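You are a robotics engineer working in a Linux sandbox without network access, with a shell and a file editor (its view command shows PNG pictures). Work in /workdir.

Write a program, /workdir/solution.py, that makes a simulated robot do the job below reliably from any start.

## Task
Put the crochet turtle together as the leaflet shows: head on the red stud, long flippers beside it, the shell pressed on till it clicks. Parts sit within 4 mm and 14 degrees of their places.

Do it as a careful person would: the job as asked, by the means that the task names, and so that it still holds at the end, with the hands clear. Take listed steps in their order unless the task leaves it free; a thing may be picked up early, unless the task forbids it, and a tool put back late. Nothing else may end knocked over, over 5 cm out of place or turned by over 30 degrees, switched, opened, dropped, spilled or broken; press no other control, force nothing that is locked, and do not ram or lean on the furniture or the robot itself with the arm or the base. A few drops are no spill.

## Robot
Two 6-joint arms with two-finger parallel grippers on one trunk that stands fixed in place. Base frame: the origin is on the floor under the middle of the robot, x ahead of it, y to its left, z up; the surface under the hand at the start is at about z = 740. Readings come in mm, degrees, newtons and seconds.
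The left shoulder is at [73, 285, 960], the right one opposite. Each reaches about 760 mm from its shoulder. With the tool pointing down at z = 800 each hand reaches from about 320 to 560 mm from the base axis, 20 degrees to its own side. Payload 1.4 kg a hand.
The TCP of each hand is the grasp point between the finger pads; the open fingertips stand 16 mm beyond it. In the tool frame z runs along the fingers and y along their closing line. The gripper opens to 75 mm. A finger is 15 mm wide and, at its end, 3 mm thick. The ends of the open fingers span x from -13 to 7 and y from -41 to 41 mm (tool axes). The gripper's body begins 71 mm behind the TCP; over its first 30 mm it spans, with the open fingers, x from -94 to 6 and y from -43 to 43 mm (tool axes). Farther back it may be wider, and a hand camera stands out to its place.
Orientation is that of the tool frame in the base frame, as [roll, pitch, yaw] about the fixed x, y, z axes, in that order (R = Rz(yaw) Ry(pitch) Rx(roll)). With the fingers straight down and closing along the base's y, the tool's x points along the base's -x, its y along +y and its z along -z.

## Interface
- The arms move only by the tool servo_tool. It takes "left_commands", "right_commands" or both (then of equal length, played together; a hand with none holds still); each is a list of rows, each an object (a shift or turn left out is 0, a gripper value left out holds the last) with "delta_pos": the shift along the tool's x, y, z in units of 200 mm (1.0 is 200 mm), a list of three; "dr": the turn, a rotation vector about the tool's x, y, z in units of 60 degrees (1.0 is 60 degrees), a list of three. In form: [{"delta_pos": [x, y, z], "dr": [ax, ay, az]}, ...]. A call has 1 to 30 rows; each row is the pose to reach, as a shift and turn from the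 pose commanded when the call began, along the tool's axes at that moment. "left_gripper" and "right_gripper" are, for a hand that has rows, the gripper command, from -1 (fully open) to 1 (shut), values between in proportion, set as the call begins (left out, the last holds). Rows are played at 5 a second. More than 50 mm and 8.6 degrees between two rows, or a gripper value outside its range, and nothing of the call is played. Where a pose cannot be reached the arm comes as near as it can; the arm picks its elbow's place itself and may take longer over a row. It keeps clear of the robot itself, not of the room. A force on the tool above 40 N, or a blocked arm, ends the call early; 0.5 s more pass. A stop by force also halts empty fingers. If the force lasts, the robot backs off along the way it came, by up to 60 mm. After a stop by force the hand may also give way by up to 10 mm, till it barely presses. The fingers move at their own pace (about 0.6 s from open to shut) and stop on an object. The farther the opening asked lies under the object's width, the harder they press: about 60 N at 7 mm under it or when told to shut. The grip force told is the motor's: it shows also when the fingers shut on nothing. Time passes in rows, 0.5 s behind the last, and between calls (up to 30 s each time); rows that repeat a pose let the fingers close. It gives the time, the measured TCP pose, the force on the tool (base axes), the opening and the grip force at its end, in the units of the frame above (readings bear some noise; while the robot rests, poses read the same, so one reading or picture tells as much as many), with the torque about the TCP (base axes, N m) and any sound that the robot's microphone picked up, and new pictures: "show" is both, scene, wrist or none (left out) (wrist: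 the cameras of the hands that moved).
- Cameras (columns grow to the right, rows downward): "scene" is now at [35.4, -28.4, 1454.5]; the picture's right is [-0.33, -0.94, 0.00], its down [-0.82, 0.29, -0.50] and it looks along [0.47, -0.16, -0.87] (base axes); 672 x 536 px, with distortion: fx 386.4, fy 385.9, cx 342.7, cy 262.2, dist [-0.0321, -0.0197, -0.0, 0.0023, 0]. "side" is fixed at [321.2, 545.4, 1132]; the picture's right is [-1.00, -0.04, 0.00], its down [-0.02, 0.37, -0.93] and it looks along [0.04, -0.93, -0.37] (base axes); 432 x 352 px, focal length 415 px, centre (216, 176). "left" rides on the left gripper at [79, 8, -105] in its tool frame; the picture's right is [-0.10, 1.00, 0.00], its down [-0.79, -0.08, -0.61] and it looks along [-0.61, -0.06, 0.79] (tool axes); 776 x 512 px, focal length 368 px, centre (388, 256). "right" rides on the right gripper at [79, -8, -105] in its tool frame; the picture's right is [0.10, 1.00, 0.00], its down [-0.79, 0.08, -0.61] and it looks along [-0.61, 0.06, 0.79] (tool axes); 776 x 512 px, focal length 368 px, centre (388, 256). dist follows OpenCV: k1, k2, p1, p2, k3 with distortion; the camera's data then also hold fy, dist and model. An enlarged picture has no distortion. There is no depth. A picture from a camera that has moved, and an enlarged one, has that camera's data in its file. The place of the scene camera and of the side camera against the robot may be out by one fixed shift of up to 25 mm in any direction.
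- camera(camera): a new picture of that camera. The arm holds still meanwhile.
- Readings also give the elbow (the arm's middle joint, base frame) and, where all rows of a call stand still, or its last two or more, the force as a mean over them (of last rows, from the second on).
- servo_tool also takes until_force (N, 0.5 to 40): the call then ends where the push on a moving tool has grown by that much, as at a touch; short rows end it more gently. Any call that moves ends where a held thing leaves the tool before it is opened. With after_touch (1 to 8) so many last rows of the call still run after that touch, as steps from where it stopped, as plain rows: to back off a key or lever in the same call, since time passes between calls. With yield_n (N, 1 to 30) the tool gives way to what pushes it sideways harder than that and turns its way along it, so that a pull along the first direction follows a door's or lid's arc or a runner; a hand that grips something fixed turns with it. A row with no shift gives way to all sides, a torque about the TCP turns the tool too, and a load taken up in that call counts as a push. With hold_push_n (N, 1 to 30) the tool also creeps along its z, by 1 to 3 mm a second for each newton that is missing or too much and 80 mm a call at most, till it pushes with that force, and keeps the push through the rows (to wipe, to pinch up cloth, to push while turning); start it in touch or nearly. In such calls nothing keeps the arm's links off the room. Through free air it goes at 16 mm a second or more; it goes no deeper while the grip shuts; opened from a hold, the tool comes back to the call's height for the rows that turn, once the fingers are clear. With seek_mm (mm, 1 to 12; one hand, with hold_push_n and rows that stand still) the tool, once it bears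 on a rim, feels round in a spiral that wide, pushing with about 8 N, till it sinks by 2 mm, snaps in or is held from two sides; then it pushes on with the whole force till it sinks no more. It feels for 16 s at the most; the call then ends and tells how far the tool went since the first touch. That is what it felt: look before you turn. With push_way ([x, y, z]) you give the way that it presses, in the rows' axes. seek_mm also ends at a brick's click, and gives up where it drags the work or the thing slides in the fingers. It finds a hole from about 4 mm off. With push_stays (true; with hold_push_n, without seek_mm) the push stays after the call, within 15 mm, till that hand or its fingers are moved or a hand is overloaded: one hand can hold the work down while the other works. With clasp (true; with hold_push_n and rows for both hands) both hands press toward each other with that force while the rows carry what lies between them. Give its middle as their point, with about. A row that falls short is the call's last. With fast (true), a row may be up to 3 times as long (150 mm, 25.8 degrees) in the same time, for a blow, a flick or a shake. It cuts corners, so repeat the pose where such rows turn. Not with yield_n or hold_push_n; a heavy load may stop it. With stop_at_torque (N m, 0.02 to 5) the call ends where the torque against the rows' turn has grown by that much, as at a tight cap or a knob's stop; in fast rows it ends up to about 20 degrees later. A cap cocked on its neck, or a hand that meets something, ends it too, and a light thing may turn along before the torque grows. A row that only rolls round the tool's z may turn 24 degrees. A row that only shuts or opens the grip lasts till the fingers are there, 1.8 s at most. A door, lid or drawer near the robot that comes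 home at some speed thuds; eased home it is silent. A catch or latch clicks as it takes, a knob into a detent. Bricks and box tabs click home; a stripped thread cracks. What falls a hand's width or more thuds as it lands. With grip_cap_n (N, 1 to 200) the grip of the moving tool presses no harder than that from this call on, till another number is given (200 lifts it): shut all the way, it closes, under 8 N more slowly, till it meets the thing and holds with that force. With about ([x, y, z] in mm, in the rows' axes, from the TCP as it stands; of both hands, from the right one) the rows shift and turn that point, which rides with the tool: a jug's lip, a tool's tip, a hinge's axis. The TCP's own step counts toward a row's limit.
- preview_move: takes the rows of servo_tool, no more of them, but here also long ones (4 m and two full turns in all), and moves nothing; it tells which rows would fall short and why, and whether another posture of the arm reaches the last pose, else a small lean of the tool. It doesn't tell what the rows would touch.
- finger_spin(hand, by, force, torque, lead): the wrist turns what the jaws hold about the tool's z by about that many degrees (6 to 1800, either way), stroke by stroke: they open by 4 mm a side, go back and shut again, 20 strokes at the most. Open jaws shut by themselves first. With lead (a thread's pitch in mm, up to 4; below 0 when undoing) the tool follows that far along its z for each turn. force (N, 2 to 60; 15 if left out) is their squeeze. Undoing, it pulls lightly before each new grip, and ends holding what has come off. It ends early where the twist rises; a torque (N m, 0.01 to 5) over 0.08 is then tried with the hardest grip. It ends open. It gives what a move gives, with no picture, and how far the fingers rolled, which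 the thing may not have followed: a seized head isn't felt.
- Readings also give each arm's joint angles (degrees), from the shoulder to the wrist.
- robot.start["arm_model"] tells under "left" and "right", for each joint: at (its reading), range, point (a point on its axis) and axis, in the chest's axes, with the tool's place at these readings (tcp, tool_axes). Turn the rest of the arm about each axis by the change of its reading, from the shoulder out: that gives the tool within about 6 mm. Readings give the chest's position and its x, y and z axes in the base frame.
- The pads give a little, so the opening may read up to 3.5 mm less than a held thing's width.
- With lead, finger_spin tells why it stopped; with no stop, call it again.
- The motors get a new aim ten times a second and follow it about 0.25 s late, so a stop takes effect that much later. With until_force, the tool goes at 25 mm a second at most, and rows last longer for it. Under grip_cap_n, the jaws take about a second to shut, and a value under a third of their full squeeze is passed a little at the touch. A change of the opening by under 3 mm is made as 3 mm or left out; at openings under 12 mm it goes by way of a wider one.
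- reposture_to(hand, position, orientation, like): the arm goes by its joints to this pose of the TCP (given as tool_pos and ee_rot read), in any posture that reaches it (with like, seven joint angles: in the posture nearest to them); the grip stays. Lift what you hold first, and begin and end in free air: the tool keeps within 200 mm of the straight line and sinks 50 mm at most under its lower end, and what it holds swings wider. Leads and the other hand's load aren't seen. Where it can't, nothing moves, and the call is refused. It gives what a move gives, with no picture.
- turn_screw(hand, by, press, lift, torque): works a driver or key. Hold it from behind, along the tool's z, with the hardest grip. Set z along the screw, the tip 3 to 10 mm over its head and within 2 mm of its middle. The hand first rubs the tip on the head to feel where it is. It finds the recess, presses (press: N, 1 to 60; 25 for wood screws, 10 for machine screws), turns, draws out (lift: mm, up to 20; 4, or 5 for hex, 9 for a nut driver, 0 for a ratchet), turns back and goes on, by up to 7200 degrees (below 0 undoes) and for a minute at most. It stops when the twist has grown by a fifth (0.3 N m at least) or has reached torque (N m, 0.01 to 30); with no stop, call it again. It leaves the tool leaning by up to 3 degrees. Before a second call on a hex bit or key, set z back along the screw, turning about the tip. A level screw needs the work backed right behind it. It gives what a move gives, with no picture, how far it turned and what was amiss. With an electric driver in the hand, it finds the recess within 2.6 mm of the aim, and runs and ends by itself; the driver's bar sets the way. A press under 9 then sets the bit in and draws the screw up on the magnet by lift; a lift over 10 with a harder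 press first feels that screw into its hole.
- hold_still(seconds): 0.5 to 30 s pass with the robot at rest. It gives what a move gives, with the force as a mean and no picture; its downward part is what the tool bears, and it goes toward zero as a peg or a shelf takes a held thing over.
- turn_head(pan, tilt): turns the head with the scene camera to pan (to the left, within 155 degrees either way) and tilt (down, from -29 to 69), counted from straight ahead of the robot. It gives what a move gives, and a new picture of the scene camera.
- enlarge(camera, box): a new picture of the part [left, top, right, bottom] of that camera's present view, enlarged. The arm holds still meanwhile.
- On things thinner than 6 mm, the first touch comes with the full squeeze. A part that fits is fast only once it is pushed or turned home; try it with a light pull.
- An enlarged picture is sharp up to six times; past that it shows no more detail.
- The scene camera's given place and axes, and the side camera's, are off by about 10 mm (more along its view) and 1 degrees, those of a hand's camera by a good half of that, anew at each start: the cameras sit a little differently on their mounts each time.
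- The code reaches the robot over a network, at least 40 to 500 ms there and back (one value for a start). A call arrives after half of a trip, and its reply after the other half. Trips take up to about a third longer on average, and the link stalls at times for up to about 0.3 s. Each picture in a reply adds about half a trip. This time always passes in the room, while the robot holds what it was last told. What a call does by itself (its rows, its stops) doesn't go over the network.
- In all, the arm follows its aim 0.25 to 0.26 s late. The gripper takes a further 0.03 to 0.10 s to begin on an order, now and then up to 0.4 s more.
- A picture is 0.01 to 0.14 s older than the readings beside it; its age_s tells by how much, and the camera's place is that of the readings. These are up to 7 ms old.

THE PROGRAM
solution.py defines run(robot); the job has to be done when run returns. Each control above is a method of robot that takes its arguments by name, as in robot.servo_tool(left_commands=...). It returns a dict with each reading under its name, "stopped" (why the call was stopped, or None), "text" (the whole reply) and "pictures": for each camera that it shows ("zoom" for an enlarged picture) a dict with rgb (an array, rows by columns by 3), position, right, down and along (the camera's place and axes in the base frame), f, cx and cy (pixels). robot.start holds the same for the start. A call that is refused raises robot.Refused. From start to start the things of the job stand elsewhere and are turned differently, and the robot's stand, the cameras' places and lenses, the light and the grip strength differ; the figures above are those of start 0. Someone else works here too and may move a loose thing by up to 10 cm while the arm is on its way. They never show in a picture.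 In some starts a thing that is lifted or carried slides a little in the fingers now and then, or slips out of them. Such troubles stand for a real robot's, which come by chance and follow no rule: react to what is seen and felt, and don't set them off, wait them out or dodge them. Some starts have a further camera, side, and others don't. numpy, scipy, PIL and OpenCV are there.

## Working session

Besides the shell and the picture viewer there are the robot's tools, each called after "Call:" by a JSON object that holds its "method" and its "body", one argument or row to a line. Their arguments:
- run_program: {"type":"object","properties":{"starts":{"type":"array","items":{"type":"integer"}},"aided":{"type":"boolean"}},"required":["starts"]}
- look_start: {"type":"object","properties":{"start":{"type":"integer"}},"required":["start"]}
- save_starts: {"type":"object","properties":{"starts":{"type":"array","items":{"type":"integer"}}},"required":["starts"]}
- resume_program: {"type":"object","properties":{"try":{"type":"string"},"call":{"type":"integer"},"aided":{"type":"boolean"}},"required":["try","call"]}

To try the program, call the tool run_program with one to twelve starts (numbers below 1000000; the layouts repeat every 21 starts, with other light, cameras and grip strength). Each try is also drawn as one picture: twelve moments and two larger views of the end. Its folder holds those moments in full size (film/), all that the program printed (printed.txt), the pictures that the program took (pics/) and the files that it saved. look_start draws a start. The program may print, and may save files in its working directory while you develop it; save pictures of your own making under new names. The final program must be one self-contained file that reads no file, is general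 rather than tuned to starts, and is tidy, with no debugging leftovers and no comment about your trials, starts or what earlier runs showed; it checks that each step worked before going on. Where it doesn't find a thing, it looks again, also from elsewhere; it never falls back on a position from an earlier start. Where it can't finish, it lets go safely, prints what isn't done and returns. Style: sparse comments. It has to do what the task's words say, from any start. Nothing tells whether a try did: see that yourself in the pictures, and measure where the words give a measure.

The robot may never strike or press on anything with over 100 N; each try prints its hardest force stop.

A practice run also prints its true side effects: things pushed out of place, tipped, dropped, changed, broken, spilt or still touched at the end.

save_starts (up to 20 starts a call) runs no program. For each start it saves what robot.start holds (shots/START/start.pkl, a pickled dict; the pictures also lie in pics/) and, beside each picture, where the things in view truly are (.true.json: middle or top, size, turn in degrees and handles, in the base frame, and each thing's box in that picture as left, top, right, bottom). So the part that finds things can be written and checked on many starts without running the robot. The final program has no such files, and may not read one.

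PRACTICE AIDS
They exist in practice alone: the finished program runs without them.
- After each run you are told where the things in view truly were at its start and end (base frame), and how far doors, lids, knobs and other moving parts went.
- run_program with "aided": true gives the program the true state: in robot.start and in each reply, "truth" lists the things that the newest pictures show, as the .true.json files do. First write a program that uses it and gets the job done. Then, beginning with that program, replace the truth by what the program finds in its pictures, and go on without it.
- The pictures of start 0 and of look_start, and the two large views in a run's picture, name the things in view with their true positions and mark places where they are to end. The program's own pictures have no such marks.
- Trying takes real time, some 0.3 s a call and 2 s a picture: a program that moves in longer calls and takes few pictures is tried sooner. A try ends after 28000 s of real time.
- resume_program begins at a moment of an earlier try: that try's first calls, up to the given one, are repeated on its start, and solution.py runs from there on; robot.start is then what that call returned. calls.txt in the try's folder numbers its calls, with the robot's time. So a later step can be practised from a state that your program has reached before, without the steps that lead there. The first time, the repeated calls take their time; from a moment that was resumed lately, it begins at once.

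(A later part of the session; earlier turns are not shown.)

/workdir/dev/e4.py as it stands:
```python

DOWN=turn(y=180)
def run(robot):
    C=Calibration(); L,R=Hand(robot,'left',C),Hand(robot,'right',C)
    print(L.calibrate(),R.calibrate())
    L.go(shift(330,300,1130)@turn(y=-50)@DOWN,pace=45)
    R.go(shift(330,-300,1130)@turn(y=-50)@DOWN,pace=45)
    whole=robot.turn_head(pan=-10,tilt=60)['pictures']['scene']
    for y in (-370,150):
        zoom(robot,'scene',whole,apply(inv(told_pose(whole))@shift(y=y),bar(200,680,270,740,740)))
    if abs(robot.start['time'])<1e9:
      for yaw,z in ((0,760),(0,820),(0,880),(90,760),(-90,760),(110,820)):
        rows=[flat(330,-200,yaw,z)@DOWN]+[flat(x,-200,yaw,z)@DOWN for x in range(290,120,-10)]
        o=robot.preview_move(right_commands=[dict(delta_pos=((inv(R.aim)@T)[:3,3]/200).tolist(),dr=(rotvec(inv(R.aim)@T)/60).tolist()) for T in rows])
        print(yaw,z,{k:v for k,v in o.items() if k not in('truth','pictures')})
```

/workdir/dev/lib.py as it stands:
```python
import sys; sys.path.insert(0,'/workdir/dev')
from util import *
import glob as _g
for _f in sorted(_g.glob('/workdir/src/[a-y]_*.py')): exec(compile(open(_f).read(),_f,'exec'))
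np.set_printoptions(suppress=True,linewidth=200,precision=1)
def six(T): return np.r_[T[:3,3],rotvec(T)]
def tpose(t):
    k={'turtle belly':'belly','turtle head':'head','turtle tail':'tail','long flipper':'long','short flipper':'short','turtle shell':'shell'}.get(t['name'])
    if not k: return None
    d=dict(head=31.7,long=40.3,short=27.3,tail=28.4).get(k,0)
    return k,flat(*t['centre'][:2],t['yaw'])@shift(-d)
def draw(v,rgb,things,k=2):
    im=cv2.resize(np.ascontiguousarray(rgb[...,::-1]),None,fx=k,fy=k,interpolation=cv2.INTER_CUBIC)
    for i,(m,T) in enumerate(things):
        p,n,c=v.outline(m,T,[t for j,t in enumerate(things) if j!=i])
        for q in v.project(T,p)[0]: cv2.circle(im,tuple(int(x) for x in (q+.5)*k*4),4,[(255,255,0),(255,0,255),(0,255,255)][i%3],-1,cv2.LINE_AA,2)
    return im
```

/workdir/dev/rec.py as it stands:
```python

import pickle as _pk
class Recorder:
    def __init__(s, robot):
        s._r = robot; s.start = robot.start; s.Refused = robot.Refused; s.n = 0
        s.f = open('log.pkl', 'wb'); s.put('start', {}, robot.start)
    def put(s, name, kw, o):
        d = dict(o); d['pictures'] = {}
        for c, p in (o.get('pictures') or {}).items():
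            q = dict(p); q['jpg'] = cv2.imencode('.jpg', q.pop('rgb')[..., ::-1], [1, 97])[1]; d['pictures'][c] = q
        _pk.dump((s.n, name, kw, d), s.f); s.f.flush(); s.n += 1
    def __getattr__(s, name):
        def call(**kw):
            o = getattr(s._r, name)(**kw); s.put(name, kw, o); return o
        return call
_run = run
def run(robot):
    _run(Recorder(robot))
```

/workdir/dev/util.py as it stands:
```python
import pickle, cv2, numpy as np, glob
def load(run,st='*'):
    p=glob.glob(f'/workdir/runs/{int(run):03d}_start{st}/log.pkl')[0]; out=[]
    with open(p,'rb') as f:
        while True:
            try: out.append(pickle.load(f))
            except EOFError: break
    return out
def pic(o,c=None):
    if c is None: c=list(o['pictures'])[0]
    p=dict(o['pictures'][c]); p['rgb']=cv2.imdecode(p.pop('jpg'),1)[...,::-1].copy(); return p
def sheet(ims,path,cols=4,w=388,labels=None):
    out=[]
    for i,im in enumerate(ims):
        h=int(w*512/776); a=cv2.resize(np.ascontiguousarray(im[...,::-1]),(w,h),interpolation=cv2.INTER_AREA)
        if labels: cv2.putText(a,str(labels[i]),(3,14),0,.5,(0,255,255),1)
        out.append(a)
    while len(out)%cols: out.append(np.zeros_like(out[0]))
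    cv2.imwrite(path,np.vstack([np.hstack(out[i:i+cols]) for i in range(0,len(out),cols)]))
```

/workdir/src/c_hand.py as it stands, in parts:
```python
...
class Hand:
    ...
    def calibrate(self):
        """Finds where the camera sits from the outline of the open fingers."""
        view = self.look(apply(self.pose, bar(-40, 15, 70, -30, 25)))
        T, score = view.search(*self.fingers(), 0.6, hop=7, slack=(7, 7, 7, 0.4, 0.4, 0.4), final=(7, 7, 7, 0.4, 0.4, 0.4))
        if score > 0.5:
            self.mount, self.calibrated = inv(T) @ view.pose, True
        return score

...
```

Call:
{"method": "run_program", "body": {
  "starts": [21],
  "aided": true
}}

```text
start 21: the program ran to its end; ended at 8 s after 13 calls; force stops 0; side effects: none; picture: runs/006_start21/film.png
truly, at the start (base frame, mm): turtle belly middle [493.0, -253.0, 757.0], turned 90.0 degrees; turtle head middle [359.0, -263.0, 758.0], turned -155.0 degrees; turtle tail middle [456.0, -30.0, 748.0], turned -171.0 degrees; long flipper middle [350.0, 76.0, 749.0], turned 91.0 degrees; short flipper middle [419.0, -106.0, 750.0], turned 22.0 degrees; long flipper middle [333.0, -392.0, 749.0], turned -114.0 degrees; short flipper middle [317.0, -88.0, 750.0], turned 46.0 degrees; turtle shell middle [546.0, -454.0, 770.0], turned 151.0 degrees; skein middle [415.0, 415.0, 753.0], turned -60.0 degrees; leaflet middle [739.0, -230.0, 873.0], turned -90.0 degrees
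truly, at the end (base frame, mm): turtle belly middle [493.0, -253.0, 757.0], turned 90.0 degrees; turtle head middle [359.0, -263.0, 758.0], turned -155.0 degrees; turtle tail middle [456.0, -30.0, 748.0], turned -171.0 degrees; long flipper middle [350.0, 76.0, 749.0], turned 91.0 degrees; short flipper middle [419.0, -106.0, 750.0], turned 22.0 degrees; long flipper middle [333.0, -392.0, 749.0], turned -114.0 degrees; short flipper middle [317.0, -88.0, 750.0], turned 46.0 degrees; turtle shell middle [546.0, -454.0, 770.0], turned 151.0 degrees; skein middle [415.0, 415.0, 753.0], turned -60.0 degrees; skein middle [495.0, 415.0, 753.0], turned -20.0 degrees; teal kit box right front ear middle [354.0, 510.0, 741.0], turned to -0.0 degrees (shut 90.0, open 0.0); teal kit box right side middle [449.0, 510.0, 741.0], turned to 0.0 degrees (shut 90.0, open 0.0)
truly, parts that move: teal kit box right front ear turns from 90 (shut) to 0 (open) degrees: -0 at the start, -0 to -0 on the way, -0 at the end; teal kit box right side turns from 90 (shut) to 0 (open) degrees: 0 at the start, 0 to 0 on the way, 0 at the end
0.6288442817823303 0.534820142866442
0 760 {'stopped': None, 'text': "right hand would fall short: row 13, 14, 15, 16, 17, 18 (row 13: the arm would meet the robot's body; short by 12.0 mm and 0.0 degrees; no clear posture reaches the last pose from here)", 'right hand would fall short': "row 13, 14, 15, 16, 17, 18 (row 13: the arm would meet the robot's body; short by 12.0 mm and 0.0 degrees; no clear posture reaches the last pose from here)"}
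0 820 {'stopped': None, 'text': "right hand would fall short: row 15, 16, 17, 18 (row 15: the arm would meet the robot's body; short by 11.0 mm and 0.0 degrees; no clear posture reaches the last pose from here)", 'right hand would fall short': "row 15, 16, 17, 18 (row 15: the arm would meet the robot's body; short by 11.0 mm and 0.0 degrees; no clear posture reaches the last pose from here)"}
0 880 {'stopped': None, 'text': 'every row is in reach', 'every row is in reach': ''}
90 760 {'stopped': None, 'text': "right hand would fall short: row 9, 10, 11, 12, 13, 14, 15, 16, 17, 18 (row 9: the arm would meet the robot's body; short by 8.0 mm and 0.0 degrees; no clear posture reaches the last pose from here)", 'right hand would fall short': "row 9, 10, 11, 12, 13, 14, 15, 16, 17, 18 (row 9: the arm would meet the robot's body; short by 8.0 mm and 0.0 degrees; no clear posture reaches the last pose from here)"}
-90 760 {'stopped': None, 'text': "right hand would fall short: row 9, 10, 11, 12, 13, 14, 15, 16, 17, 18 (row 9: the arm would meet the robot's body; short by 8.0 mm and 0.0 degrees; no clear posture reaches the last pose from here)", 'right hand would fall short': "row 9, 10, 11, 12, 13, 14, 15, 16, 17, 18 (row 9: the arm would meet the robot's body; short by 8.0 mm and 0.0 degrees; no clear posture reaches the last pose from here)"}
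110 820 {'stopped': None, 'text': "right hand would fall short: row 8, 9, 10, 11, 12, 13, 14, 15, 16, 17, 18 (row 8: the arm would meet the robot's body; short by 6.0 mm and 0.0 degrees; no clear posture reaches the last pose from here)", 'right hand would fall short': "row 8, 9, 10, 11, 12, 13, 14, 15, 16, 17, 18 (row 8: the arm would meet the robot's body; short by 6.0 mm and 0.0 degrees; no clear posture reaches the last pose from here)"}
```

```bash
cd /workdir; python3 - <<'E'
s=open('dev/e4.py').read(); s=s[:s.index("    if abs(robot.start")]+"    print(L.calibrate(),R.calibrate())\n"; open('dev/e4.py','w').write(s)
E
cat src/a_shapes.py src/b_vision.py src/c_hand.py dev/e4.py dev/rec.py > solution.py
```

```text
(no output)
```

Call:
{"method": "run_program", "body": {
  "starts": [22,23,24,25,26,27,28,29,30,31],
  "aided": true
}}

```text
start 22: the program ran to its end; ended at 7 s after 9 calls; force stops 0; side effects: none; picture: runs/007_start22/film.png
truly, at the start (base frame, mm): turtle belly middle [456.0, -68.0, 757.0], turned -135.0 degrees; turtle head middle [335.0, -282.0, 758.0], turned 17.0 degrees; turtle tail middle [599.0, 19.0, 748.0], turned 90.0 degrees; long flipper middle [320.0, 16.0, 749.0], turned 68.0 degrees; short flipper middle [416.0, 101.0, 750.0], turned 40.0 degrees; long flipper middle [418.0, -301.0, 749.0], turned -94.0 degrees; short flipper middle [308.0, -84.0, 750.0], turned -177.0 degrees; turtle shell middle [529.0, -371.0, 770.0], turned -76.0 degrees
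truly, at the end (base frame, mm): turtle belly middle [456.0, -68.0, 757.0], turned -135.0 degrees; turtle head middle [335.0, -282.0, 758.0], turned 17.0 degrees; turtle tail middle [599.0, 19.0, 748.0], turned 90.0 degrees; long flipper middle [320.0, 16.0, 749.0], turned 68.0 degrees; short flipper middle [416.0, 101.0, 750.0], turned 40.0 degrees; long flipper middle [418.0, -301.0, 749.0], turned -94.0 degrees; short flipper middle [308.0, -84.0, 750.0], turned -177.0 degrees; turtle shell middle [529.0, -371.0, 770.0], turned -76.0 degrees; skein middle [415.0, 465.0, 753.0], turned -60.0 degrees; skein middle [495.0, 465.0, 753.0], turned -20.0 degrees
0.6366674885373693 0.6300603561062312
0.6174570166244073 0.7072368421052632

start 23: the program ran to its end; ended at 12 s after 9 calls; force stops 0; side effects: none; picture: runs/007_start23/film.png
truly, at the start (base frame, mm): turtle belly middle [444.0, 16.0, 757.0], turned -84.0 degrees; turtle head middle [343.0, -334.0, 758.0], turned 114.0 degrees; turtle tail middle [577.0, 11.0, 748.0], turned -5.0 degrees; long flipper middle [339.0, 202.0, 749.0], turned -21.0 degrees; short flipper middle [563.0, 157.0, 750.0], turned -125.0 degrees; long flipper middle [390.0, -128.0, 749.0], turned 89.0 degrees; short flipper middle [308.0, 29.0, 750.0], turned 148.0 degrees; turtle shell middle [522.0, -246.0, 770.0], turned -167.0 degrees
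truly, at the end (base frame, mm): turtle belly middle [444.0, 16.0, 757.0], turned -84.0 degrees; turtle head middle [343.0, -334.0, 758.0], turned 114.0 degrees; turtle tail middle [577.0, 11.0, 748.0], turned -5.0 degrees; long flipper middle [339.0, 202.0, 749.0], turned -21.0 degrees; short flipper middle [563.0, 157.0, 750.0], turned -125.0 degrees; long flipper middle [390.0, -128.0, 749.0], turned 89.0 degrees; short flipper middle [308.0, 29.0, 750.0], turned 148.0 degrees; turtle shell middle [522.0, -246.0, 770.0], turned -167.0 degrees
0.6131507849927693 0.3172794704405148
0.7029533509760307 0.5226446958391079

start 24: the program ran to its end; ended at 9 s after 9 calls; force stops 0; side effects: none; picture: runs/007_start24/film.png
truly, at the start (base frame, mm): turtle belly middle [421.0, -79.0, 757.0], turned -28.0 degrees; turtle head middle [262.0, -284.0, 758.0], turned 148.0 degrees; turtle tail middle [496.0, 88.0, 748.0], turned -152.0 degrees; long flipper middle [277.0, 176.0, 749.0], turned -143.0 degrees; short flipper middle [391.0, 72.0, 750.0], turned -84.0 degrees; long flipper middle [280.0, -176.0, 749.0], turned -132.0 degrees; short flipper middle [284.0, -37.0, 750.0], turned 25.0 degrees; turtle shell middle [481.0, -351.0, 770.0], turned 179.0 degrees; leaflet middle [678.0, -163.0, 873.0], turned -85.0 degrees
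truly, at the end (base frame, mm): turtle belly middle [421.0, -79.0, 757.0], turned -28.0 degrees; turtle head middle [262.0, -284.0, 758.0], turned 148.0 degrees; turtle tail middle [496.0, 88.0, 748.0], turned -152.0 degrees; long flipper middle [277.0, 176.0, 749.0], turned -143.0 degrees; short flipper middle [391.0, 72.0, 750.0], turned -84.0 degrees; long flipper middle [280.0, -176.0, 749.0], turned -132.0 degrees; short flipper middle [284.0, -37.0, 750.0], turned 25.0 degrees; turtle shell middle [481.0, -351.0, 770.0], turned 179.0 degrees; skein middle [365.0, 515.0, 753.0], turned -60.0 degrees
0.7187864403528271 0.662810372800784
0.6913610314887613 0.6990291262135923

start 25: the program ran to its end; ended at 10 s after 9 calls; force stops 0; side effects: none; picture: runs/007_start25/film.png
truly, at the start (base frame, mm): turtle belly middle [367.0, -229.0, 757.0], turned -102.0 degrees; turtle head middle [332.0, -383.0, 758.0], turned -42.0 degrees; turtle tail middle [540.0, 80.0, 748.0], turned -120.0 degrees; long flipper middle [324.0, 89.0, 749.0], turned 104.0 degrees; short flipper middle [380.0, -23.0, 750.0], turned 143.0 degrees; long flipper middle [422.0, -370.0, 749.0], turned -94.0 degrees; short flipper middle [284.0, -104.0, 750.0], turned 85.0 degrees; turtle shell middle [543.0, -357.0, 770.0], turned -52.0 degrees; leaflet middle [739.0, -230.0, 873.0], turned -90.0 degrees
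truly, at the end (base frame, mm): turtle belly middle [367.0, -229.0, 757.0], turned -102.0 degrees; turtle head middle [332.0, -383.0, 758.0], turned -42.0 degrees; turtle tail middle [540.0, 80.0, 748.0], turned -120.0 degrees; long flipper middle [324.0, 89.0, 749.0], turned 104.0 degrees; short flipper middle [380.0, -23.0, 750.0], turned 143.0 degrees; long flipper middle [422.0, -370.0, 749.0], turned -94.0 degrees; short flipper middle [284.0, -104.0, 750.0], turned 85.0 degrees; turtle shell middle [543.0, -357.0, 770.0], turned -52.0 degrees; skein middle [415.0, 415.0, 753.0], turned -60.0 degrees; skein middle [495.0, 415.0, 753.0], turned -20.0 degrees; teal kit box right front ear middle [354.0, 510.0, 741.0], turned to -0.0 degrees (shut 90.0, open 0.0)
truly, parts that move: teal kit box right front ear turns from 90 (shut) to 0 (open) degrees: -0 at the start, -0 to -0 on the way, -0 at the end
0.7367353860417998 0.5322472760696865
0.6464397880291578 0.6818181818181818

start 26: the program ran to its end; ended at 10 s after 9 calls; force stops 0; side effects: none; picture: runs/007_start26/film.png
truly, at the start (base frame, mm): turtle belly middle [447.0, -50.0, 757.0], turned -94.0 degrees; turtle head middle [286.0, -57.0, 758.0], turned 166.0 degrees; turtle tail middle [422.0, 247.0, 748.0], turned -160.0 degrees; long flipper middle [305.0, 255.0, 749.0], turned 84.0 degrees; short flipper middle [401.0, 85.0, 750.0], turned 178.0 degrees; long flipper middle [326.0, -174.0, 749.0], turned 123.0 degrees; short flipper middle [260.0, 110.0, 750.0], turned -98.0 degrees; turtle shell middle [488.0, -240.0, 770.0], turned -108.0 degrees; skein middle [365.0, 565.0, 753.0], turned -60.0 degrees; leaflet middle [689.0, 380.0, 873.0], turned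 -90.0 degrees; skein middle [445.0, 565.0, 753.0], turned -20.0 degrees; leaflet middle [698.0, -70.0, 873.0], turned -91.0 degrees; skein middle [525.0, 565.0, 753.0], turned 20.0 degrees
truly, at the end (base frame, mm): turtle belly middle [447.0, -50.0, 757.0], turned -94.0 degrees; turtle head middle [286.0, -57.0, 758.0], turned 166.0 degrees; turtle tail middle [422.0, 247.0, 748.0], turned -160.0 degrees; long flipper middle [305.0, 255.0, 749.0], turned 84.0 degrees; short flipper middle [401.0, 85.0, 750.0], turned 178.0 degrees; long flipper middle [326.0, -174.0, 749.0], turned 123.0 degrees; short flipper middle [260.0, 110.0, 750.0], turned -98.0 degrees; turtle shell middle [488.0, -240.0, 770.0], turned -108.0 degrees
truly, parts that move: teal kit box right side turns from 90 (shut) to 0 (open) degrees: 0 at the start, 0 to 0 on the way, 0 at the end
0.6526701240899108 0.5869763196275185
0.6874552636942345 0.6798001177736164

start 27: the program ran to its end; ended at 12 s after 9 calls; force stops 0; side effects: none; picture: runs/007_start27/film.png
truly, at the start (base frame, mm): turtle belly middle [503.0, 196.0, 757.0], turned -175.0 degrees; turtle head middle [261.0, -279.0, 758.0], turned 8.0 degrees; turtle tail middle [395.0, 0.0, 748.0], turned -97.0 degrees; long flipper middle [252.0, 140.0, 749.0], turned 33.0 degrees; short flipper middle [464.0, 69.0, 750.0], turned -114.0 degrees; long flipper middle [370.0, -205.0, 749.0], turned -177.0 degrees; short flipper middle [283.0, -12.0, 750.0], turned 113.0 degrees; turtle shell middle [459.0, -354.0, 770.0], turned -78.0 degrees; skein middle [365.0, 515.0, 753.0], turned -60.0 degrees; skein middle [445.0, 515.0, 753.0], turned -20.0 degrees; leaflet middle [689.0, 330.0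, 873.0], turned -90.0 degrees; skein middle [525.0, 515.0, 753.0], turned 20.0 degrees; teal kit box right front ear middle [303.0, 610.0, 741.0], turned to -0.0 degrees (shut 90.0, open 0.0)
truly, at the end (base frame, mm): turtle belly middle [503.0, 196.0, 757.0], turned -175.0 degrees; turtle head middle [261.0, -279.0, 758.0], turned 8.0 degrees; turtle tail middle [395.0, 0.0, 748.0], turned -97.0 degrees; long flipper middle [252.0, 140.0, 749.0], turned 33.0 degrees; short flipper middle [464.0, 69.0, 750.0], turned -114.0 degrees; long flipper middle [370.0, -205.0, 749.0], turned -177.0 degrees; short flipper middle [283.0, -12.0, 750.0], turned 113.0 degrees; turtle shell middle [459.0, -354.0, 770.0], turned -78.0 degrees; skein middle [365.0, 515.0, 753.0], turned -60.0 degrees
truly, parts that move: teal kit box right front ear turns from 90 (shut) to 0 (open) degrees: -0 at the start, -0 to -0 on the way, -0 at the end
0.6341371002633254 0.6226431771955571
0.6844226182233863 0.6721686857056645

start 28: the program ran to its end; ended at 8 s after 9 calls; force stops 0; side effects: none; picture: runs/007_start28/film.png
truly, at the start (base frame, mm): turtle belly middle [533.0, -202.0, 757.0], turned -88.0 degrees; turtle head middle [366.0, -393.0, 758.0], turned -66.0 degrees; turtle tail middle [593.0, -86.0, 748.0], turned -165.0 degrees; long flipper middle [550.0, 29.0, 749.0], turned 95.0 degrees; short flipper middle [489.0, -36.0, 750.0], turned 85.0 degrees; long flipper middle [387.0, -241.0, 749.0], turned 65.0 degrees; short flipper middle [366.0, -93.0, 750.0], turned 10.0 degrees; turtle shell middle [596.0, -429.0, 770.0], turned -63.0 degrees
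truly, at the end (base frame, mm): turtle belly middle [533.0, -202.0, 757.0], turned -88.0 degrees; turtle head middle [366.0, -393.0, 758.0], turned -66.0 degrees; turtle tail middle [593.0, -86.0, 748.0], turned -165.0 degrees; long flipper middle [550.0, 29.0, 749.0], turned 95.0 degrees; short flipper middle [489.0, -36.0, 750.0], turned 85.0 degrees; long flipper middle [387.0, -241.0, 749.0], turned 65.0 degrees; short flipper middle [366.0, -93.0, 750.0], turned 10.0 degrees; turtle shell middle [596.0, -429.0, 770.0], turned -63.0 degrees; skein middle [465.0, 415.0, 753.0], turned -60.0 degrees; teal kit box right front ear middle [404.0, 510.0, 741.0], turned to -0.0 degrees (shut 90.0, open 0.0); skein middle [545.0, 415.0, 753.0], turned -20.0 degrees
truly, parts that move: teal kit box right front ear turns from 90 (shut) to 0 (open) degrees: -0 at the start, -0 to -0 on the way, -0 at the end
0.650328651359128 0.6301525468015204
0.6714334479172426 0.6708860759493671

start 29: the program ran to its end; ended at 9 s after 9 calls; force stops 0; side effects: none; picture: runs/007_start29/film.png
truly, at the start (base frame, mm): turtle belly middle [550.0, -88.0, 757.0], turned -84.0 degrees; turtle head middle [348.0, -232.0, 758.0], turned -149.0 degrees; turtle tail middle [431.0, -120.0, 748.0], turned -113.0 degrees; long flipper middle [291.0, 47.0, 749.0], turned 60.0 degrees; short flipper middle [458.0, 9.0, 750.0], turned -1.0 degrees; long flipper middle [402.0, -393.0, 749.0], turned -137.0 degrees; short flipper middle [386.0, 17.0, 750.0], turned 90.0 degrees; turtle shell middle [535.0, -242.0, 770.0], turned -173.0 degrees
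truly, at the end (base frame, mm): turtle belly middle [550.0, -88.0, 757.0], turned -84.0 degrees; turtle head middle [348.0, -232.0, 758.0], turned -149.0 degrees; turtle tail middle [431.0, -120.0, 748.0], turned -113.0 degrees; long flipper middle [291.0, 47.0, 749.0], turned 60.0 degrees; short flipper middle [458.0, 9.0, 750.0], turned -1.0 degrees; long flipper middle [402.0, -393.0, 749.0], turned -137.0 degrees; short flipper middle [386.0, 17.0, 750.0], turned 90.0 degrees; turtle shell middle [535.0, -242.0, 770.0], turned -173.0 degrees; skein middle [415.0, 515.0, 753.0], turned -60.0 degrees
0.6399447280085916 0.47503815345799105
0.6341656846475434 0.7172413793103448

start 30: the program ran to its end; ended at 9 s after 9 calls; force stops 0; side effects: none; picture: runs/007_start30/film.png
truly, at the start (base frame, mm): turtle belly middle [501.0, -103.0, 757.0], turned -123.0 degrees; turtle head middle [322.0, -242.0, 758.0], turned -91.0 degrees; turtle tail middle [403.0, -252.0, 748.0], turned 174.0 degrees; long flipper middle [400.0, 49.0, 749.0], turned 169.0 degrees; short flipper middle [537.0, 45.0, 750.0], turned 88.0 degrees; long flipper middle [356.0, -358.0, 749.0], turned 77.0 degrees; short flipper middle [316.0, -63.0, 750.0], turned 0.0 degrees; turtle shell middle [533.0, -343.0, 770.0], turned -101.0 degrees; leaflet middle [740.0, -176.0, 873.0], turned -91.0 degrees
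truly, at the end (base frame, mm): turtle belly middle [501.0, -103.0, 757.0], turned -123.0 degrees; turtle head middle [322.0, -242.0, 758.0], turned -91.0 degrees; turtle tail middle [403.0, -252.0, 748.0], turned 174.0 degrees; long flipper middle [400.0, 49.0, 749.0], turned 169.0 degrees; short flipper middle [537.0, 45.0, 750.0], turned 88.0 degrees; long flipper middle [356.0, -358.0, 749.0], turned 77.0 degrees; short flipper middle [316.0, -63.0, 750.0], turned 0.0 degrees; turtle shell middle [533.0, -343.0, 770.0], turned -101.0 degrees; skein middle [415.0, 465.0, 753.0], turned -60.0 degrees
0.5393166106090653 0.5130148989918998
0.6246174069285308 0.6722388962008243

start 31: the program ran to its end; ended at 13 s after 9 calls; force stops 0; side effects: none; picture: runs/007_start31/film.png
truly, at the start (base frame, mm): turtle belly middle [409.0, -110.0, 757.0], turned -155.0 degrees; turtle head middle [241.0, -439.0, 758.0], turned 97.0 degrees; turtle tail middle [401.0, 152.0, 748.0], turned -35.0 degrees; long flipper middle [264.0, 78.0, 749.0], turned 89.0 degrees; short flipper middle [327.0, 32.0, 750.0], turned 95.0 degrees; long flipper middle [342.0, -261.0, 749.0], turned -159.0 degrees; short flipper middle [269.0, -121.0, 750.0], turned -16.0 degrees; turtle shell middle [488.0, -335.0, 770.0], turned -178.0 degrees; leaflet middle [680.0, -202.0, 873.0], turned -91.0 degrees; leaflet middle [689.0, 280.0, 873.0], turned -90.0 degrees; skein middle [365.0, 465.0, 753.0], turned -60.0 degrees
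truly, at the end (base frame, mm): turtle belly middle [409.0, -110.0, 757.0], turned -155.0 degrees; turtle head middle [241.0, -439.0, 758.0], turned 97.0 degrees; turtle tail middle [401.0, 152.0, 748.0], turned -35.0 degrees; long flipper middle [264.0, 78.0, 749.0], turned 89.0 degrees; short flipper middle [327.0, 32.0, 750.0], turned 95.0 degrees; long flipper middle [342.0, -261.0, 749.0], turned -159.0 degrees; short flipper middle [269.0, -121.0, 750.0], turned -16.0 degrees; turtle shell middle [488.0, -335.0, 770.0], turned -178.0 degrees; skein middle [365.0, 465.0, 753.0], turned -60.0 degrees; skein middle [445.0, 465.0, 753.0], turned -20.0 degrees
0.28815603140799007 0.5482044644696759
0.3265080041910348 0.696534612647024
```

Call:
{"method": "run_program", "body": {
  "starts": [32,33,34,35,36,37,38,39,40],
  "aided": true
}}

```text
start 32: the program ran to its end; ended at 10 s after 9 calls; force stops 0; side effects: none; picture: runs/008_start32/film.png
truly, at the start (base frame, mm): turtle belly middle [331.0, -147.0, 757.0], turned 8.0 degrees; turtle head middle [226.0, -353.0, 758.0], turned -72.0 degrees; turtle tail middle [464.0, 24.0, 748.0], turned -173.0 degrees; long flipper middle [340.0, 15.0, 749.0], turned 67.0 degrees; short flipper middle [377.0, 184.0, 750.0], turned -112.0 degrees; long flipper middle [444.0, -209.0, 749.0], turned -96.0 degrees; short flipper middle [216.0, 9.0, 750.0], turned -132.0 degrees; turtle shell middle [442.0, -358.0, 770.0], turned -54.0 degrees; leaflet middle [639.0, -180.0, 873.0], turned -90.0 degrees; leaflet middle [639.0, 280.0, 873.0], turned -90.0 degrees; skein middle [315.0, 465.0, 753.0], turned -60.0 degrees; skein middle [395.0, 465.0, 753.0], turned -20.0 degrees
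truly, at the end (base frame, mm): turtle belly middle [331.0, -147.0, 757.0], turned 8.0 degrees; turtle head middle [226.0, -353.0, 758.0], turned -72.0 degrees; turtle tail middle [464.0, 24.0, 748.0], turned -173.0 degrees; long flipper middle [340.0, 15.0, 749.0], turned 67.0 degrees; short flipper middle [377.0, 184.0, 750.0], turned -112.0 degrees; long flipper middle [444.0, -209.0, 749.0], turned -96.0 degrees; short flipper middle [216.0, 9.0, 750.0], turned -132.0 degrees; turtle shell middle [442.0, -358.0, 770.0], turned -54.0 degrees; skein middle [315.0, 465.0, 753.0], turned -60.0 degrees; skein middle [395.0, 465.0, 753.0], turned -20.0 degrees; leaflet middle [639.0, 280.0, 873.0], turned -90.0 degrees; skein middle [475.0, 465.0, 753.0], turned 20.0 degrees
0.5926989213181412 0.6138535211374073
0.6575043306007494 0.6905537459283387

start 33: the program ran to its end; ended at 7 s after 9 calls; force stops 0; side effects: none; picture: runs/008_start33/film.png
truly, at the start (base frame, mm): turtle belly middle [412.0, -49.0, 757.0], turned -71.0 degrees; turtle head middle [249.0, -235.0, 758.0], turned 37.0 degrees; turtle tail middle [463.0, 189.0, 748.0], turned -8.0 degrees; long flipper middle [379.0, 231.0, 749.0], turned -83.0 degrees; short flipper middle [492.0, 95.0, 750.0], turned 142.0 degrees; long flipper middle [351.0, -262.0, 749.0], turned -73.0 degrees; short flipper middle [275.0, 66.0, 750.0], turned 172.0 degrees; turtle shell middle [481.0, -290.0, 770.0], turned 106.0 degrees; leaflet middle [689.0, -80.0, 873.0], turned -90.0 degrees; skein middle [365.0, 565.0, 753.0], turned -60.0 degrees; skein middle [445.0, 565.0, 753.0], turned -20.0 degrees; leaflet middle [689.0, 380.0, 873.0], turned -90.0 degrees; skein middle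 [525.0, 565.0, 753.0], turned 20.0 degrees
truly, at the end (base frame, mm): turtle belly middle [412.0, -49.0, 757.0], turned -71.0 degrees; turtle head middle [249.0, -235.0, 758.0], turned 37.0 degrees; turtle tail middle [463.0, 189.0, 748.0], turned -8.0 degrees; long flipper middle [379.0, 231.0, 749.0], turned -83.0 degrees; short flipper middle [492.0, 95.0, 750.0], turned 142.0 degrees; long flipper middle [351.0, -262.0, 749.0], turned -73.0 degrees; short flipper middle [275.0, 66.0, 750.0], turned 172.0 degrees; turtle shell middle [481.0, -290.0, 770.0], turned 106.0 degrees
0.6694150414078935 0.6023788522866056
0.6861743932703119 0.6809576423812805

start 34: the program ran to its end; ended at 8 s after 9 calls; force stops 0; side effects: none; picture: runs/008_start34/film.png
truly, at the start (base frame, mm): turtle belly middle [489.0, 31.0, 757.0], turned 173.0 degrees; turtle head middle [395.0, -187.0, 758.0], turned 69.0 degrees; turtle tail middle [326.0, -64.0, 748.0], turned -11.0 degrees; long flipper middle [320.0, 186.0, 749.0], turned 0.0 degrees; short flipper middle [429.0, 189.0, 750.0], turned -8.0 degrees; long flipper middle [508.0, -122.0, 749.0], turned -45.0 degrees; short flipper middle [310.0, 99.0, 750.0], turned -108.0 degrees; turtle shell middle [529.0, -248.0, 770.0], turned -2.0 degrees; leaflet middle [732.0, -63.0, 873.0], turned -89.0 degrees; skein middle [415.0, 565.0, 753.0], turned -60.0 degrees
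truly, at the end (base frame, mm): turtle belly middle [489.0, 31.0, 757.0], turned 173.0 degrees; turtle head middle [395.0, -187.0, 758.0], turned 69.0 degrees; turtle tail middle [326.0, -64.0, 748.0], turned -11.0 degrees; long flipper middle [320.0, 186.0, 749.0], turned 0.0 degrees; short flipper middle [429.0, 189.0, 750.0], turned -8.0 degrees; long flipper middle [508.0, -122.0, 749.0], turned -45.0 degrees; short flipper middle [310.0, 99.0, 750.0], turned -108.0 degrees; turtle shell middle [529.0, -248.0, 770.0], turned -2.0 degrees
0.642614029090982 0.5484829676908215
0.6702387001319497 0.653378520825202

start 35: the program ran to its end; ended at 10 s after 9 calls; force stops 0; side effects: none; picture: runs/008_start35/film.png
truly, at the start (base frame, mm): turtle belly middle [460.0, -100.0, 757.0], turned 88.0 degrees; turtle head middle [274.0, -252.0, 758.0], turned -119.0 degrees; turtle tail middle [445.0, 35.0, 748.0], turned 156.0 degrees; long flipper middle [331.0, 36.0, 749.0], turned 42.0 degrees; short flipper middle [374.0, 158.0, 750.0], turned 60.0 degrees; long flipper middle [366.0, -294.0, 749.0], turned -94.0 degrees; short flipper middle [321.0, -75.0, 750.0], turned 135.0 degrees; turtle shell middle [487.0, -276.0, 770.0], turned 82.0 degrees; leaflet middle [680.0, -163.0, 873.0], turned -92.0 degrees; skein middle [365.0, 515.0, 753.0], turned -60.0 degrees; leaflet middle [689.0, 330.0, 873.0], turned -90.0 degrees
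truly, at the end (base frame, mm): turtle belly middle [460.0, -100.0, 757.0], turned 88.0 degrees; turtle head middle [274.0, -252.0, 758.0], turned -119.0 degrees; turtle tail middle [445.0, 35.0, 748.0], turned 156.0 degrees; long flipper middle [331.0, 36.0, 749.0], turned 42.0 degrees; short flipper middle [374.0, 158.0, 750.0], turned 60.0 degrees; long flipper middle [366.0, -294.0, 749.0], turned -94.0 degrees; short flipper middle [321.0, -75.0, 750.0], turned 135.0 degrees; turtle shell middle [487.0, -276.0, 770.0], turned 82.0 degrees; skein middle [365.0, 515.0, 753.0], turned -60.0 degrees
0.5535282563559671 0.6262338259265241
0.6529002301276975 0.6870967741935484

start 36: the program ran to its end; ended at 8 s after 9 calls; force stops 0; side effects: none; picture: runs/008_start36/film.png
truly, at the start (base frame, mm): turtle belly middle [460.0, -18.0, 757.0], turned 2.0 degrees; turtle head middle [340.0, -276.0, 758.0], turned -102.0 degrees; turtle tail middle [569.0, 130.0, 748.0], turned -85.0 degrees; long flipper middle [385.0, 250.0, 749.0], turned -92.0 degrees; short flipper middle [457.0, 103.0, 750.0], turned 23.0 degrees; long flipper middle [426.0, -201.0, 749.0], turned -103.0 degrees; short flipper middle [341.0, 29.0, 750.0], turned -84.0 degrees; turtle shell middle [533.0, -259.0, 770.0], turned 91.0 degrees
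truly, at the end (base frame, mm): turtle belly middle [460.0, -18.0, 757.0], turned 2.0 degrees; turtle head middle [340.0, -276.0, 758.0], turned -102.0 degrees; turtle tail middle [569.0, 130.0, 748.0], turned -85.0 degrees; long flipper middle [385.0, 250.0, 749.0], turned -92.0 degrees; short flipper middle [457.0, 103.0, 750.0], turned 23.0 degrees; long flipper middle [426.0, -201.0, 749.0], turned -103.0 degrees; short flipper middle [341.0, 29.0, 750.0], turned -84.0 degrees; turtle shell middle [533.0, -259.0, 770.0], turned 91.0 degrees; skein middle [415.0, 515.0, 753.0], turned -60.0 degrees
0.5799647446627001 0.5862430908157147
0.6710965768501372 0.6999918739473211

start 37: the program ran to its end; ended at 7 s after 9 calls; force stops 0; side effects: none; picture: runs/008_start37/film.png
truly, at the start (base frame, mm): turtle belly middle [331.0, -47.0, 757.0], turned 87.0 degrees; turtle head middle [330.0, -165.0, 758.0], turned 172.0 degrees; turtle tail middle [220.0, -26.0, 748.0], turned 86.0 degrees; long flipper middle [330.0, 246.0, 749.0], turned 164.0 degrees; short flipper middle [473.0, 67.0, 750.0], turned 50.0 degrees; long flipper middle [287.0, -278.0, 749.0], turned -155.0 degrees; short flipper middle [360.0, 124.0, 750.0], turned -29.0 degrees; turtle shell middle [485.0, -240.0, 770.0], turned -172.0 degrees; leaflet middle [680.0, -155.0, 873.0], turned -91.0 degrees; leaflet middle [689.0, 380.0, 873.0], turned -90.0 degrees; skein middle [365.0, 565.0, 753.0], turned -60.0 degrees
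truly, at the end (base frame, mm): turtle belly middle [331.0, -47.0, 757.0], turned 87.0 degrees; turtle head middle [330.0, -165.0, 758.0], turned 172.0 degrees; turtle tail middle [220.0, -26.0, 748.0], turned 86.0 degrees; long flipper middle [330.0, 246.0, 749.0], turned 164.0 degrees; short flipper middle [473.0, 67.0, 750.0], turned 50.0 degrees; long flipper middle [287.0, -278.0, 749.0], turned -155.0 degrees; short flipper middle [360.0, 124.0, 750.0], turned -29.0 degrees; turtle shell middle [485.0, -240.0, 770.0], turned -172.0 degrees
0.6155535978829262 0.5471100998266136
0.6863802743034038 0.6760024828843778

start 38: the program ran to its end; ended at 9 s after 9 calls; force stops 0; side effects: none; picture: runs/008_start38/film.png
truly, at the start (base frame, mm): turtle belly middle [535.0, -23.0, 757.0], turned -88.0 degrees; turtle head middle [462.0, -151.0, 758.0], turned 18.0 degrees; turtle tail middle [570.0, 193.0, 748.0], turned 44.0 degrees; long flipper middle [342.0, 189.0, 749.0], turned 114.0 degrees; short flipper middle [433.0, 60.0, 750.0], turned -72.0 degrees; long flipper middle [375.0, -257.0, 749.0], turned 80.0 degrees; short flipper middle [336.0, -45.0, 750.0], turned 133.0 degrees; turtle shell middle [553.0, -332.0, 770.0], turned 179.0 degrees; skein middle [415.0, 565.0, 753.0], turned -60.0 degrees; leaflet middle [739.0, 380.0, 873.0], turned -90.0 degrees; leaflet middle [741.0, -99.0, 873.0], turned -91.0 degrees
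truly, at the end (base frame, mm): turtle belly middle [535.0, -23.0, 757.0], turned -88.0 degrees; turtle head middle [462.0, -151.0, 758.0], turned 18.0 degrees; turtle tail middle [570.0, 193.0, 748.0], turned 44.0 degrees; long flipper middle [342.0, 189.0, 749.0], turned 114.0 degrees; short flipper middle [433.0, 60.0, 750.0], turned -72.0 degrees; long flipper middle [375.0, -257.0, 749.0], turned 80.0 degrees; short flipper middle [336.0, -45.0, 750.0], turned 133.0 degrees; turtle shell middle [553.0, -332.0, 770.0], turned 179.0 degrees
0.5988673061383669 0.6870014976550759
0.6732195920460107 0.6645367412140575

start 39: the program ran to its end; ended at 8 s after 9 calls; force stops 0; side effects: none; picture: runs/008_start39/film.png
truly, at the start (base frame, mm): turtle belly middle [324.0, -238.0, 757.0], turned -10.0 degrees; turtle head middle [336.0, -372.0, 758.0], turned 35.0 degrees; turtle tail middle [424.0, -108.0, 748.0], turned -81.0 degrees; long flipper middle [376.0, 8.0, 749.0], turned -86.0 degrees; short flipper middle [570.0, 37.0, 750.0], turned 27.0 degrees; long flipper middle [535.0, -300.0, 749.0], turned 75.0 degrees; short flipper middle [510.0, -123.0, 750.0], turned 148.0 degrees; turtle shell middle [491.0, -431.0, 770.0], turned 177.0 degrees
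truly, at the end (base frame, mm): turtle belly middle [324.0, -238.0, 757.0], turned -10.0 degrees; turtle head middle [336.0, -372.0, 758.0], turned 35.0 degrees; turtle tail middle [424.0, -108.0, 748.0], turned -81.0 degrees; long flipper middle [376.0, 8.0, 749.0], turned -86.0 degrees; short flipper middle [570.0, 37.0, 750.0], turned 27.0 degrees; long flipper middle [535.0, -300.0, 749.0], turned 75.0 degrees; short flipper middle [510.0, -123.0, 750.0], turned 148.0 degrees; turtle shell middle [491.0, -431.0, 770.0], turned 177.0 degrees; skein middle [415.0, 415.0, 753.0], turned -60.0 degrees; skein middle [495.0, 415.0, 753.0], turned -20.0 degrees
0.34150392602220647 0.3970168323308347
0.5487324746726012 0.5406266863791718

start 40: the program ran to its end; ended at 13 s after 9 calls; force stops 0; side effects: none; picture: runs/008_start40/film.png
truly, at the start (base frame, mm): turtle belly middle [579.0, -101.0, 757.0], turned 3.0 degrees; turtle head middle [425.0, -410.0, 758.0], turned 61.0 degrees; turtle tail middle [372.0, 115.0, 748.0], turned 118.0 degrees; long flipper middle [422.0, -72.0, 749.0], turned -130.0 degrees; short flipper middle [554.0, 38.0, 750.0], turned 97.0 degrees; long flipper middle [565.0, -279.0, 749.0], turned 175.0 degrees; short flipper middle [454.0, -187.0, 750.0], turned 142.0 degrees; turtle shell middle [579.0, -399.0, 770.0], turned 149.0 degrees
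truly, at the end (base frame, mm): turtle belly middle [579.0, -101.0, 757.0], turned 3.0 degrees; turtle head middle [425.0, -410.0, 758.0], turned 61.0 degrees; turtle tail middle [372.0, 115.0, 748.0], turned 118.0 degrees; long flipper middle [422.0, -72.0, 749.0], turned -130.0 degrees; short flipper middle [554.0, 38.0, 750.0], turned 97.0 degrees; long flipper middle [565.0, -279.0, 749.0], turned 175.0 degrees; short flipper middle [454.0, -187.0, 750.0], turned 142.0 degrees; turtle shell middle [579.0, -399.0, 770.0], turned 149.0 degrees; skein middle [465.0, 415.0, 753.0], turned -60.0 degrees
0.5897997439217637 0.5328304022012395
0.6001023257171622 0.6655948553054662
```

```bash
cd /workdir; export OMP_NUM_THREADS=1 OPENBLAS_NUM_THREADS=1; cat > dev/surv_data.py <<'E'
exec(open('/workdir/dev/lib.py').read())
def data(st):
    L=load(6 if st==21 else 7 if st<32 else 8,st); return L
E
cat > /tmp/a.py <<'E'
exec(open('dev/surv_data.py').read())
ims=[];lab=[]
for st in (21,23,31,39):
    L=data(st)
    for n in (5,7,6): ims.append(pic(L[n][3])['rgb']); lab.append((st,n))
print([(n,name,kw if name!='servo_tool' else '') for n,name,kw,o in L])
out=np.vstack([np.hstack([cv2.resize(a[...,::-1],(560,447)) for a in ims[i:i+3]]) for i in range(0,12,3)])
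cv2.imwrite('v/s.png',out)
E
python3 /tmp/a.py
```

```text
[(0, 'start', {}), (1, 'enlarge', {'camera': 'left', 'box': [139, 116, 654, 455]}), (2, 'enlarge', {'camera': 'right', 'box': [127, 112, 644, 454]}), (3, 'servo_tool', ''), (4, 'servo_tool', ''), (5, 'turn_head', {'pan': -10, 'tilt': 60}), (6, 'enlarge', {'camera': 'scene', 'box': [333, 149, 621, 379]}), (7, 'enlarge', {'camera': 'scene', 'box': [94, 186, 384, 416]}), (8, 'enlarge', {'camera': 'left', 'box': [139, 116, 654, 455]}), (9, 'enlarge', {'camera': 'right', 'box': [127, 112, 644, 454]})]
```

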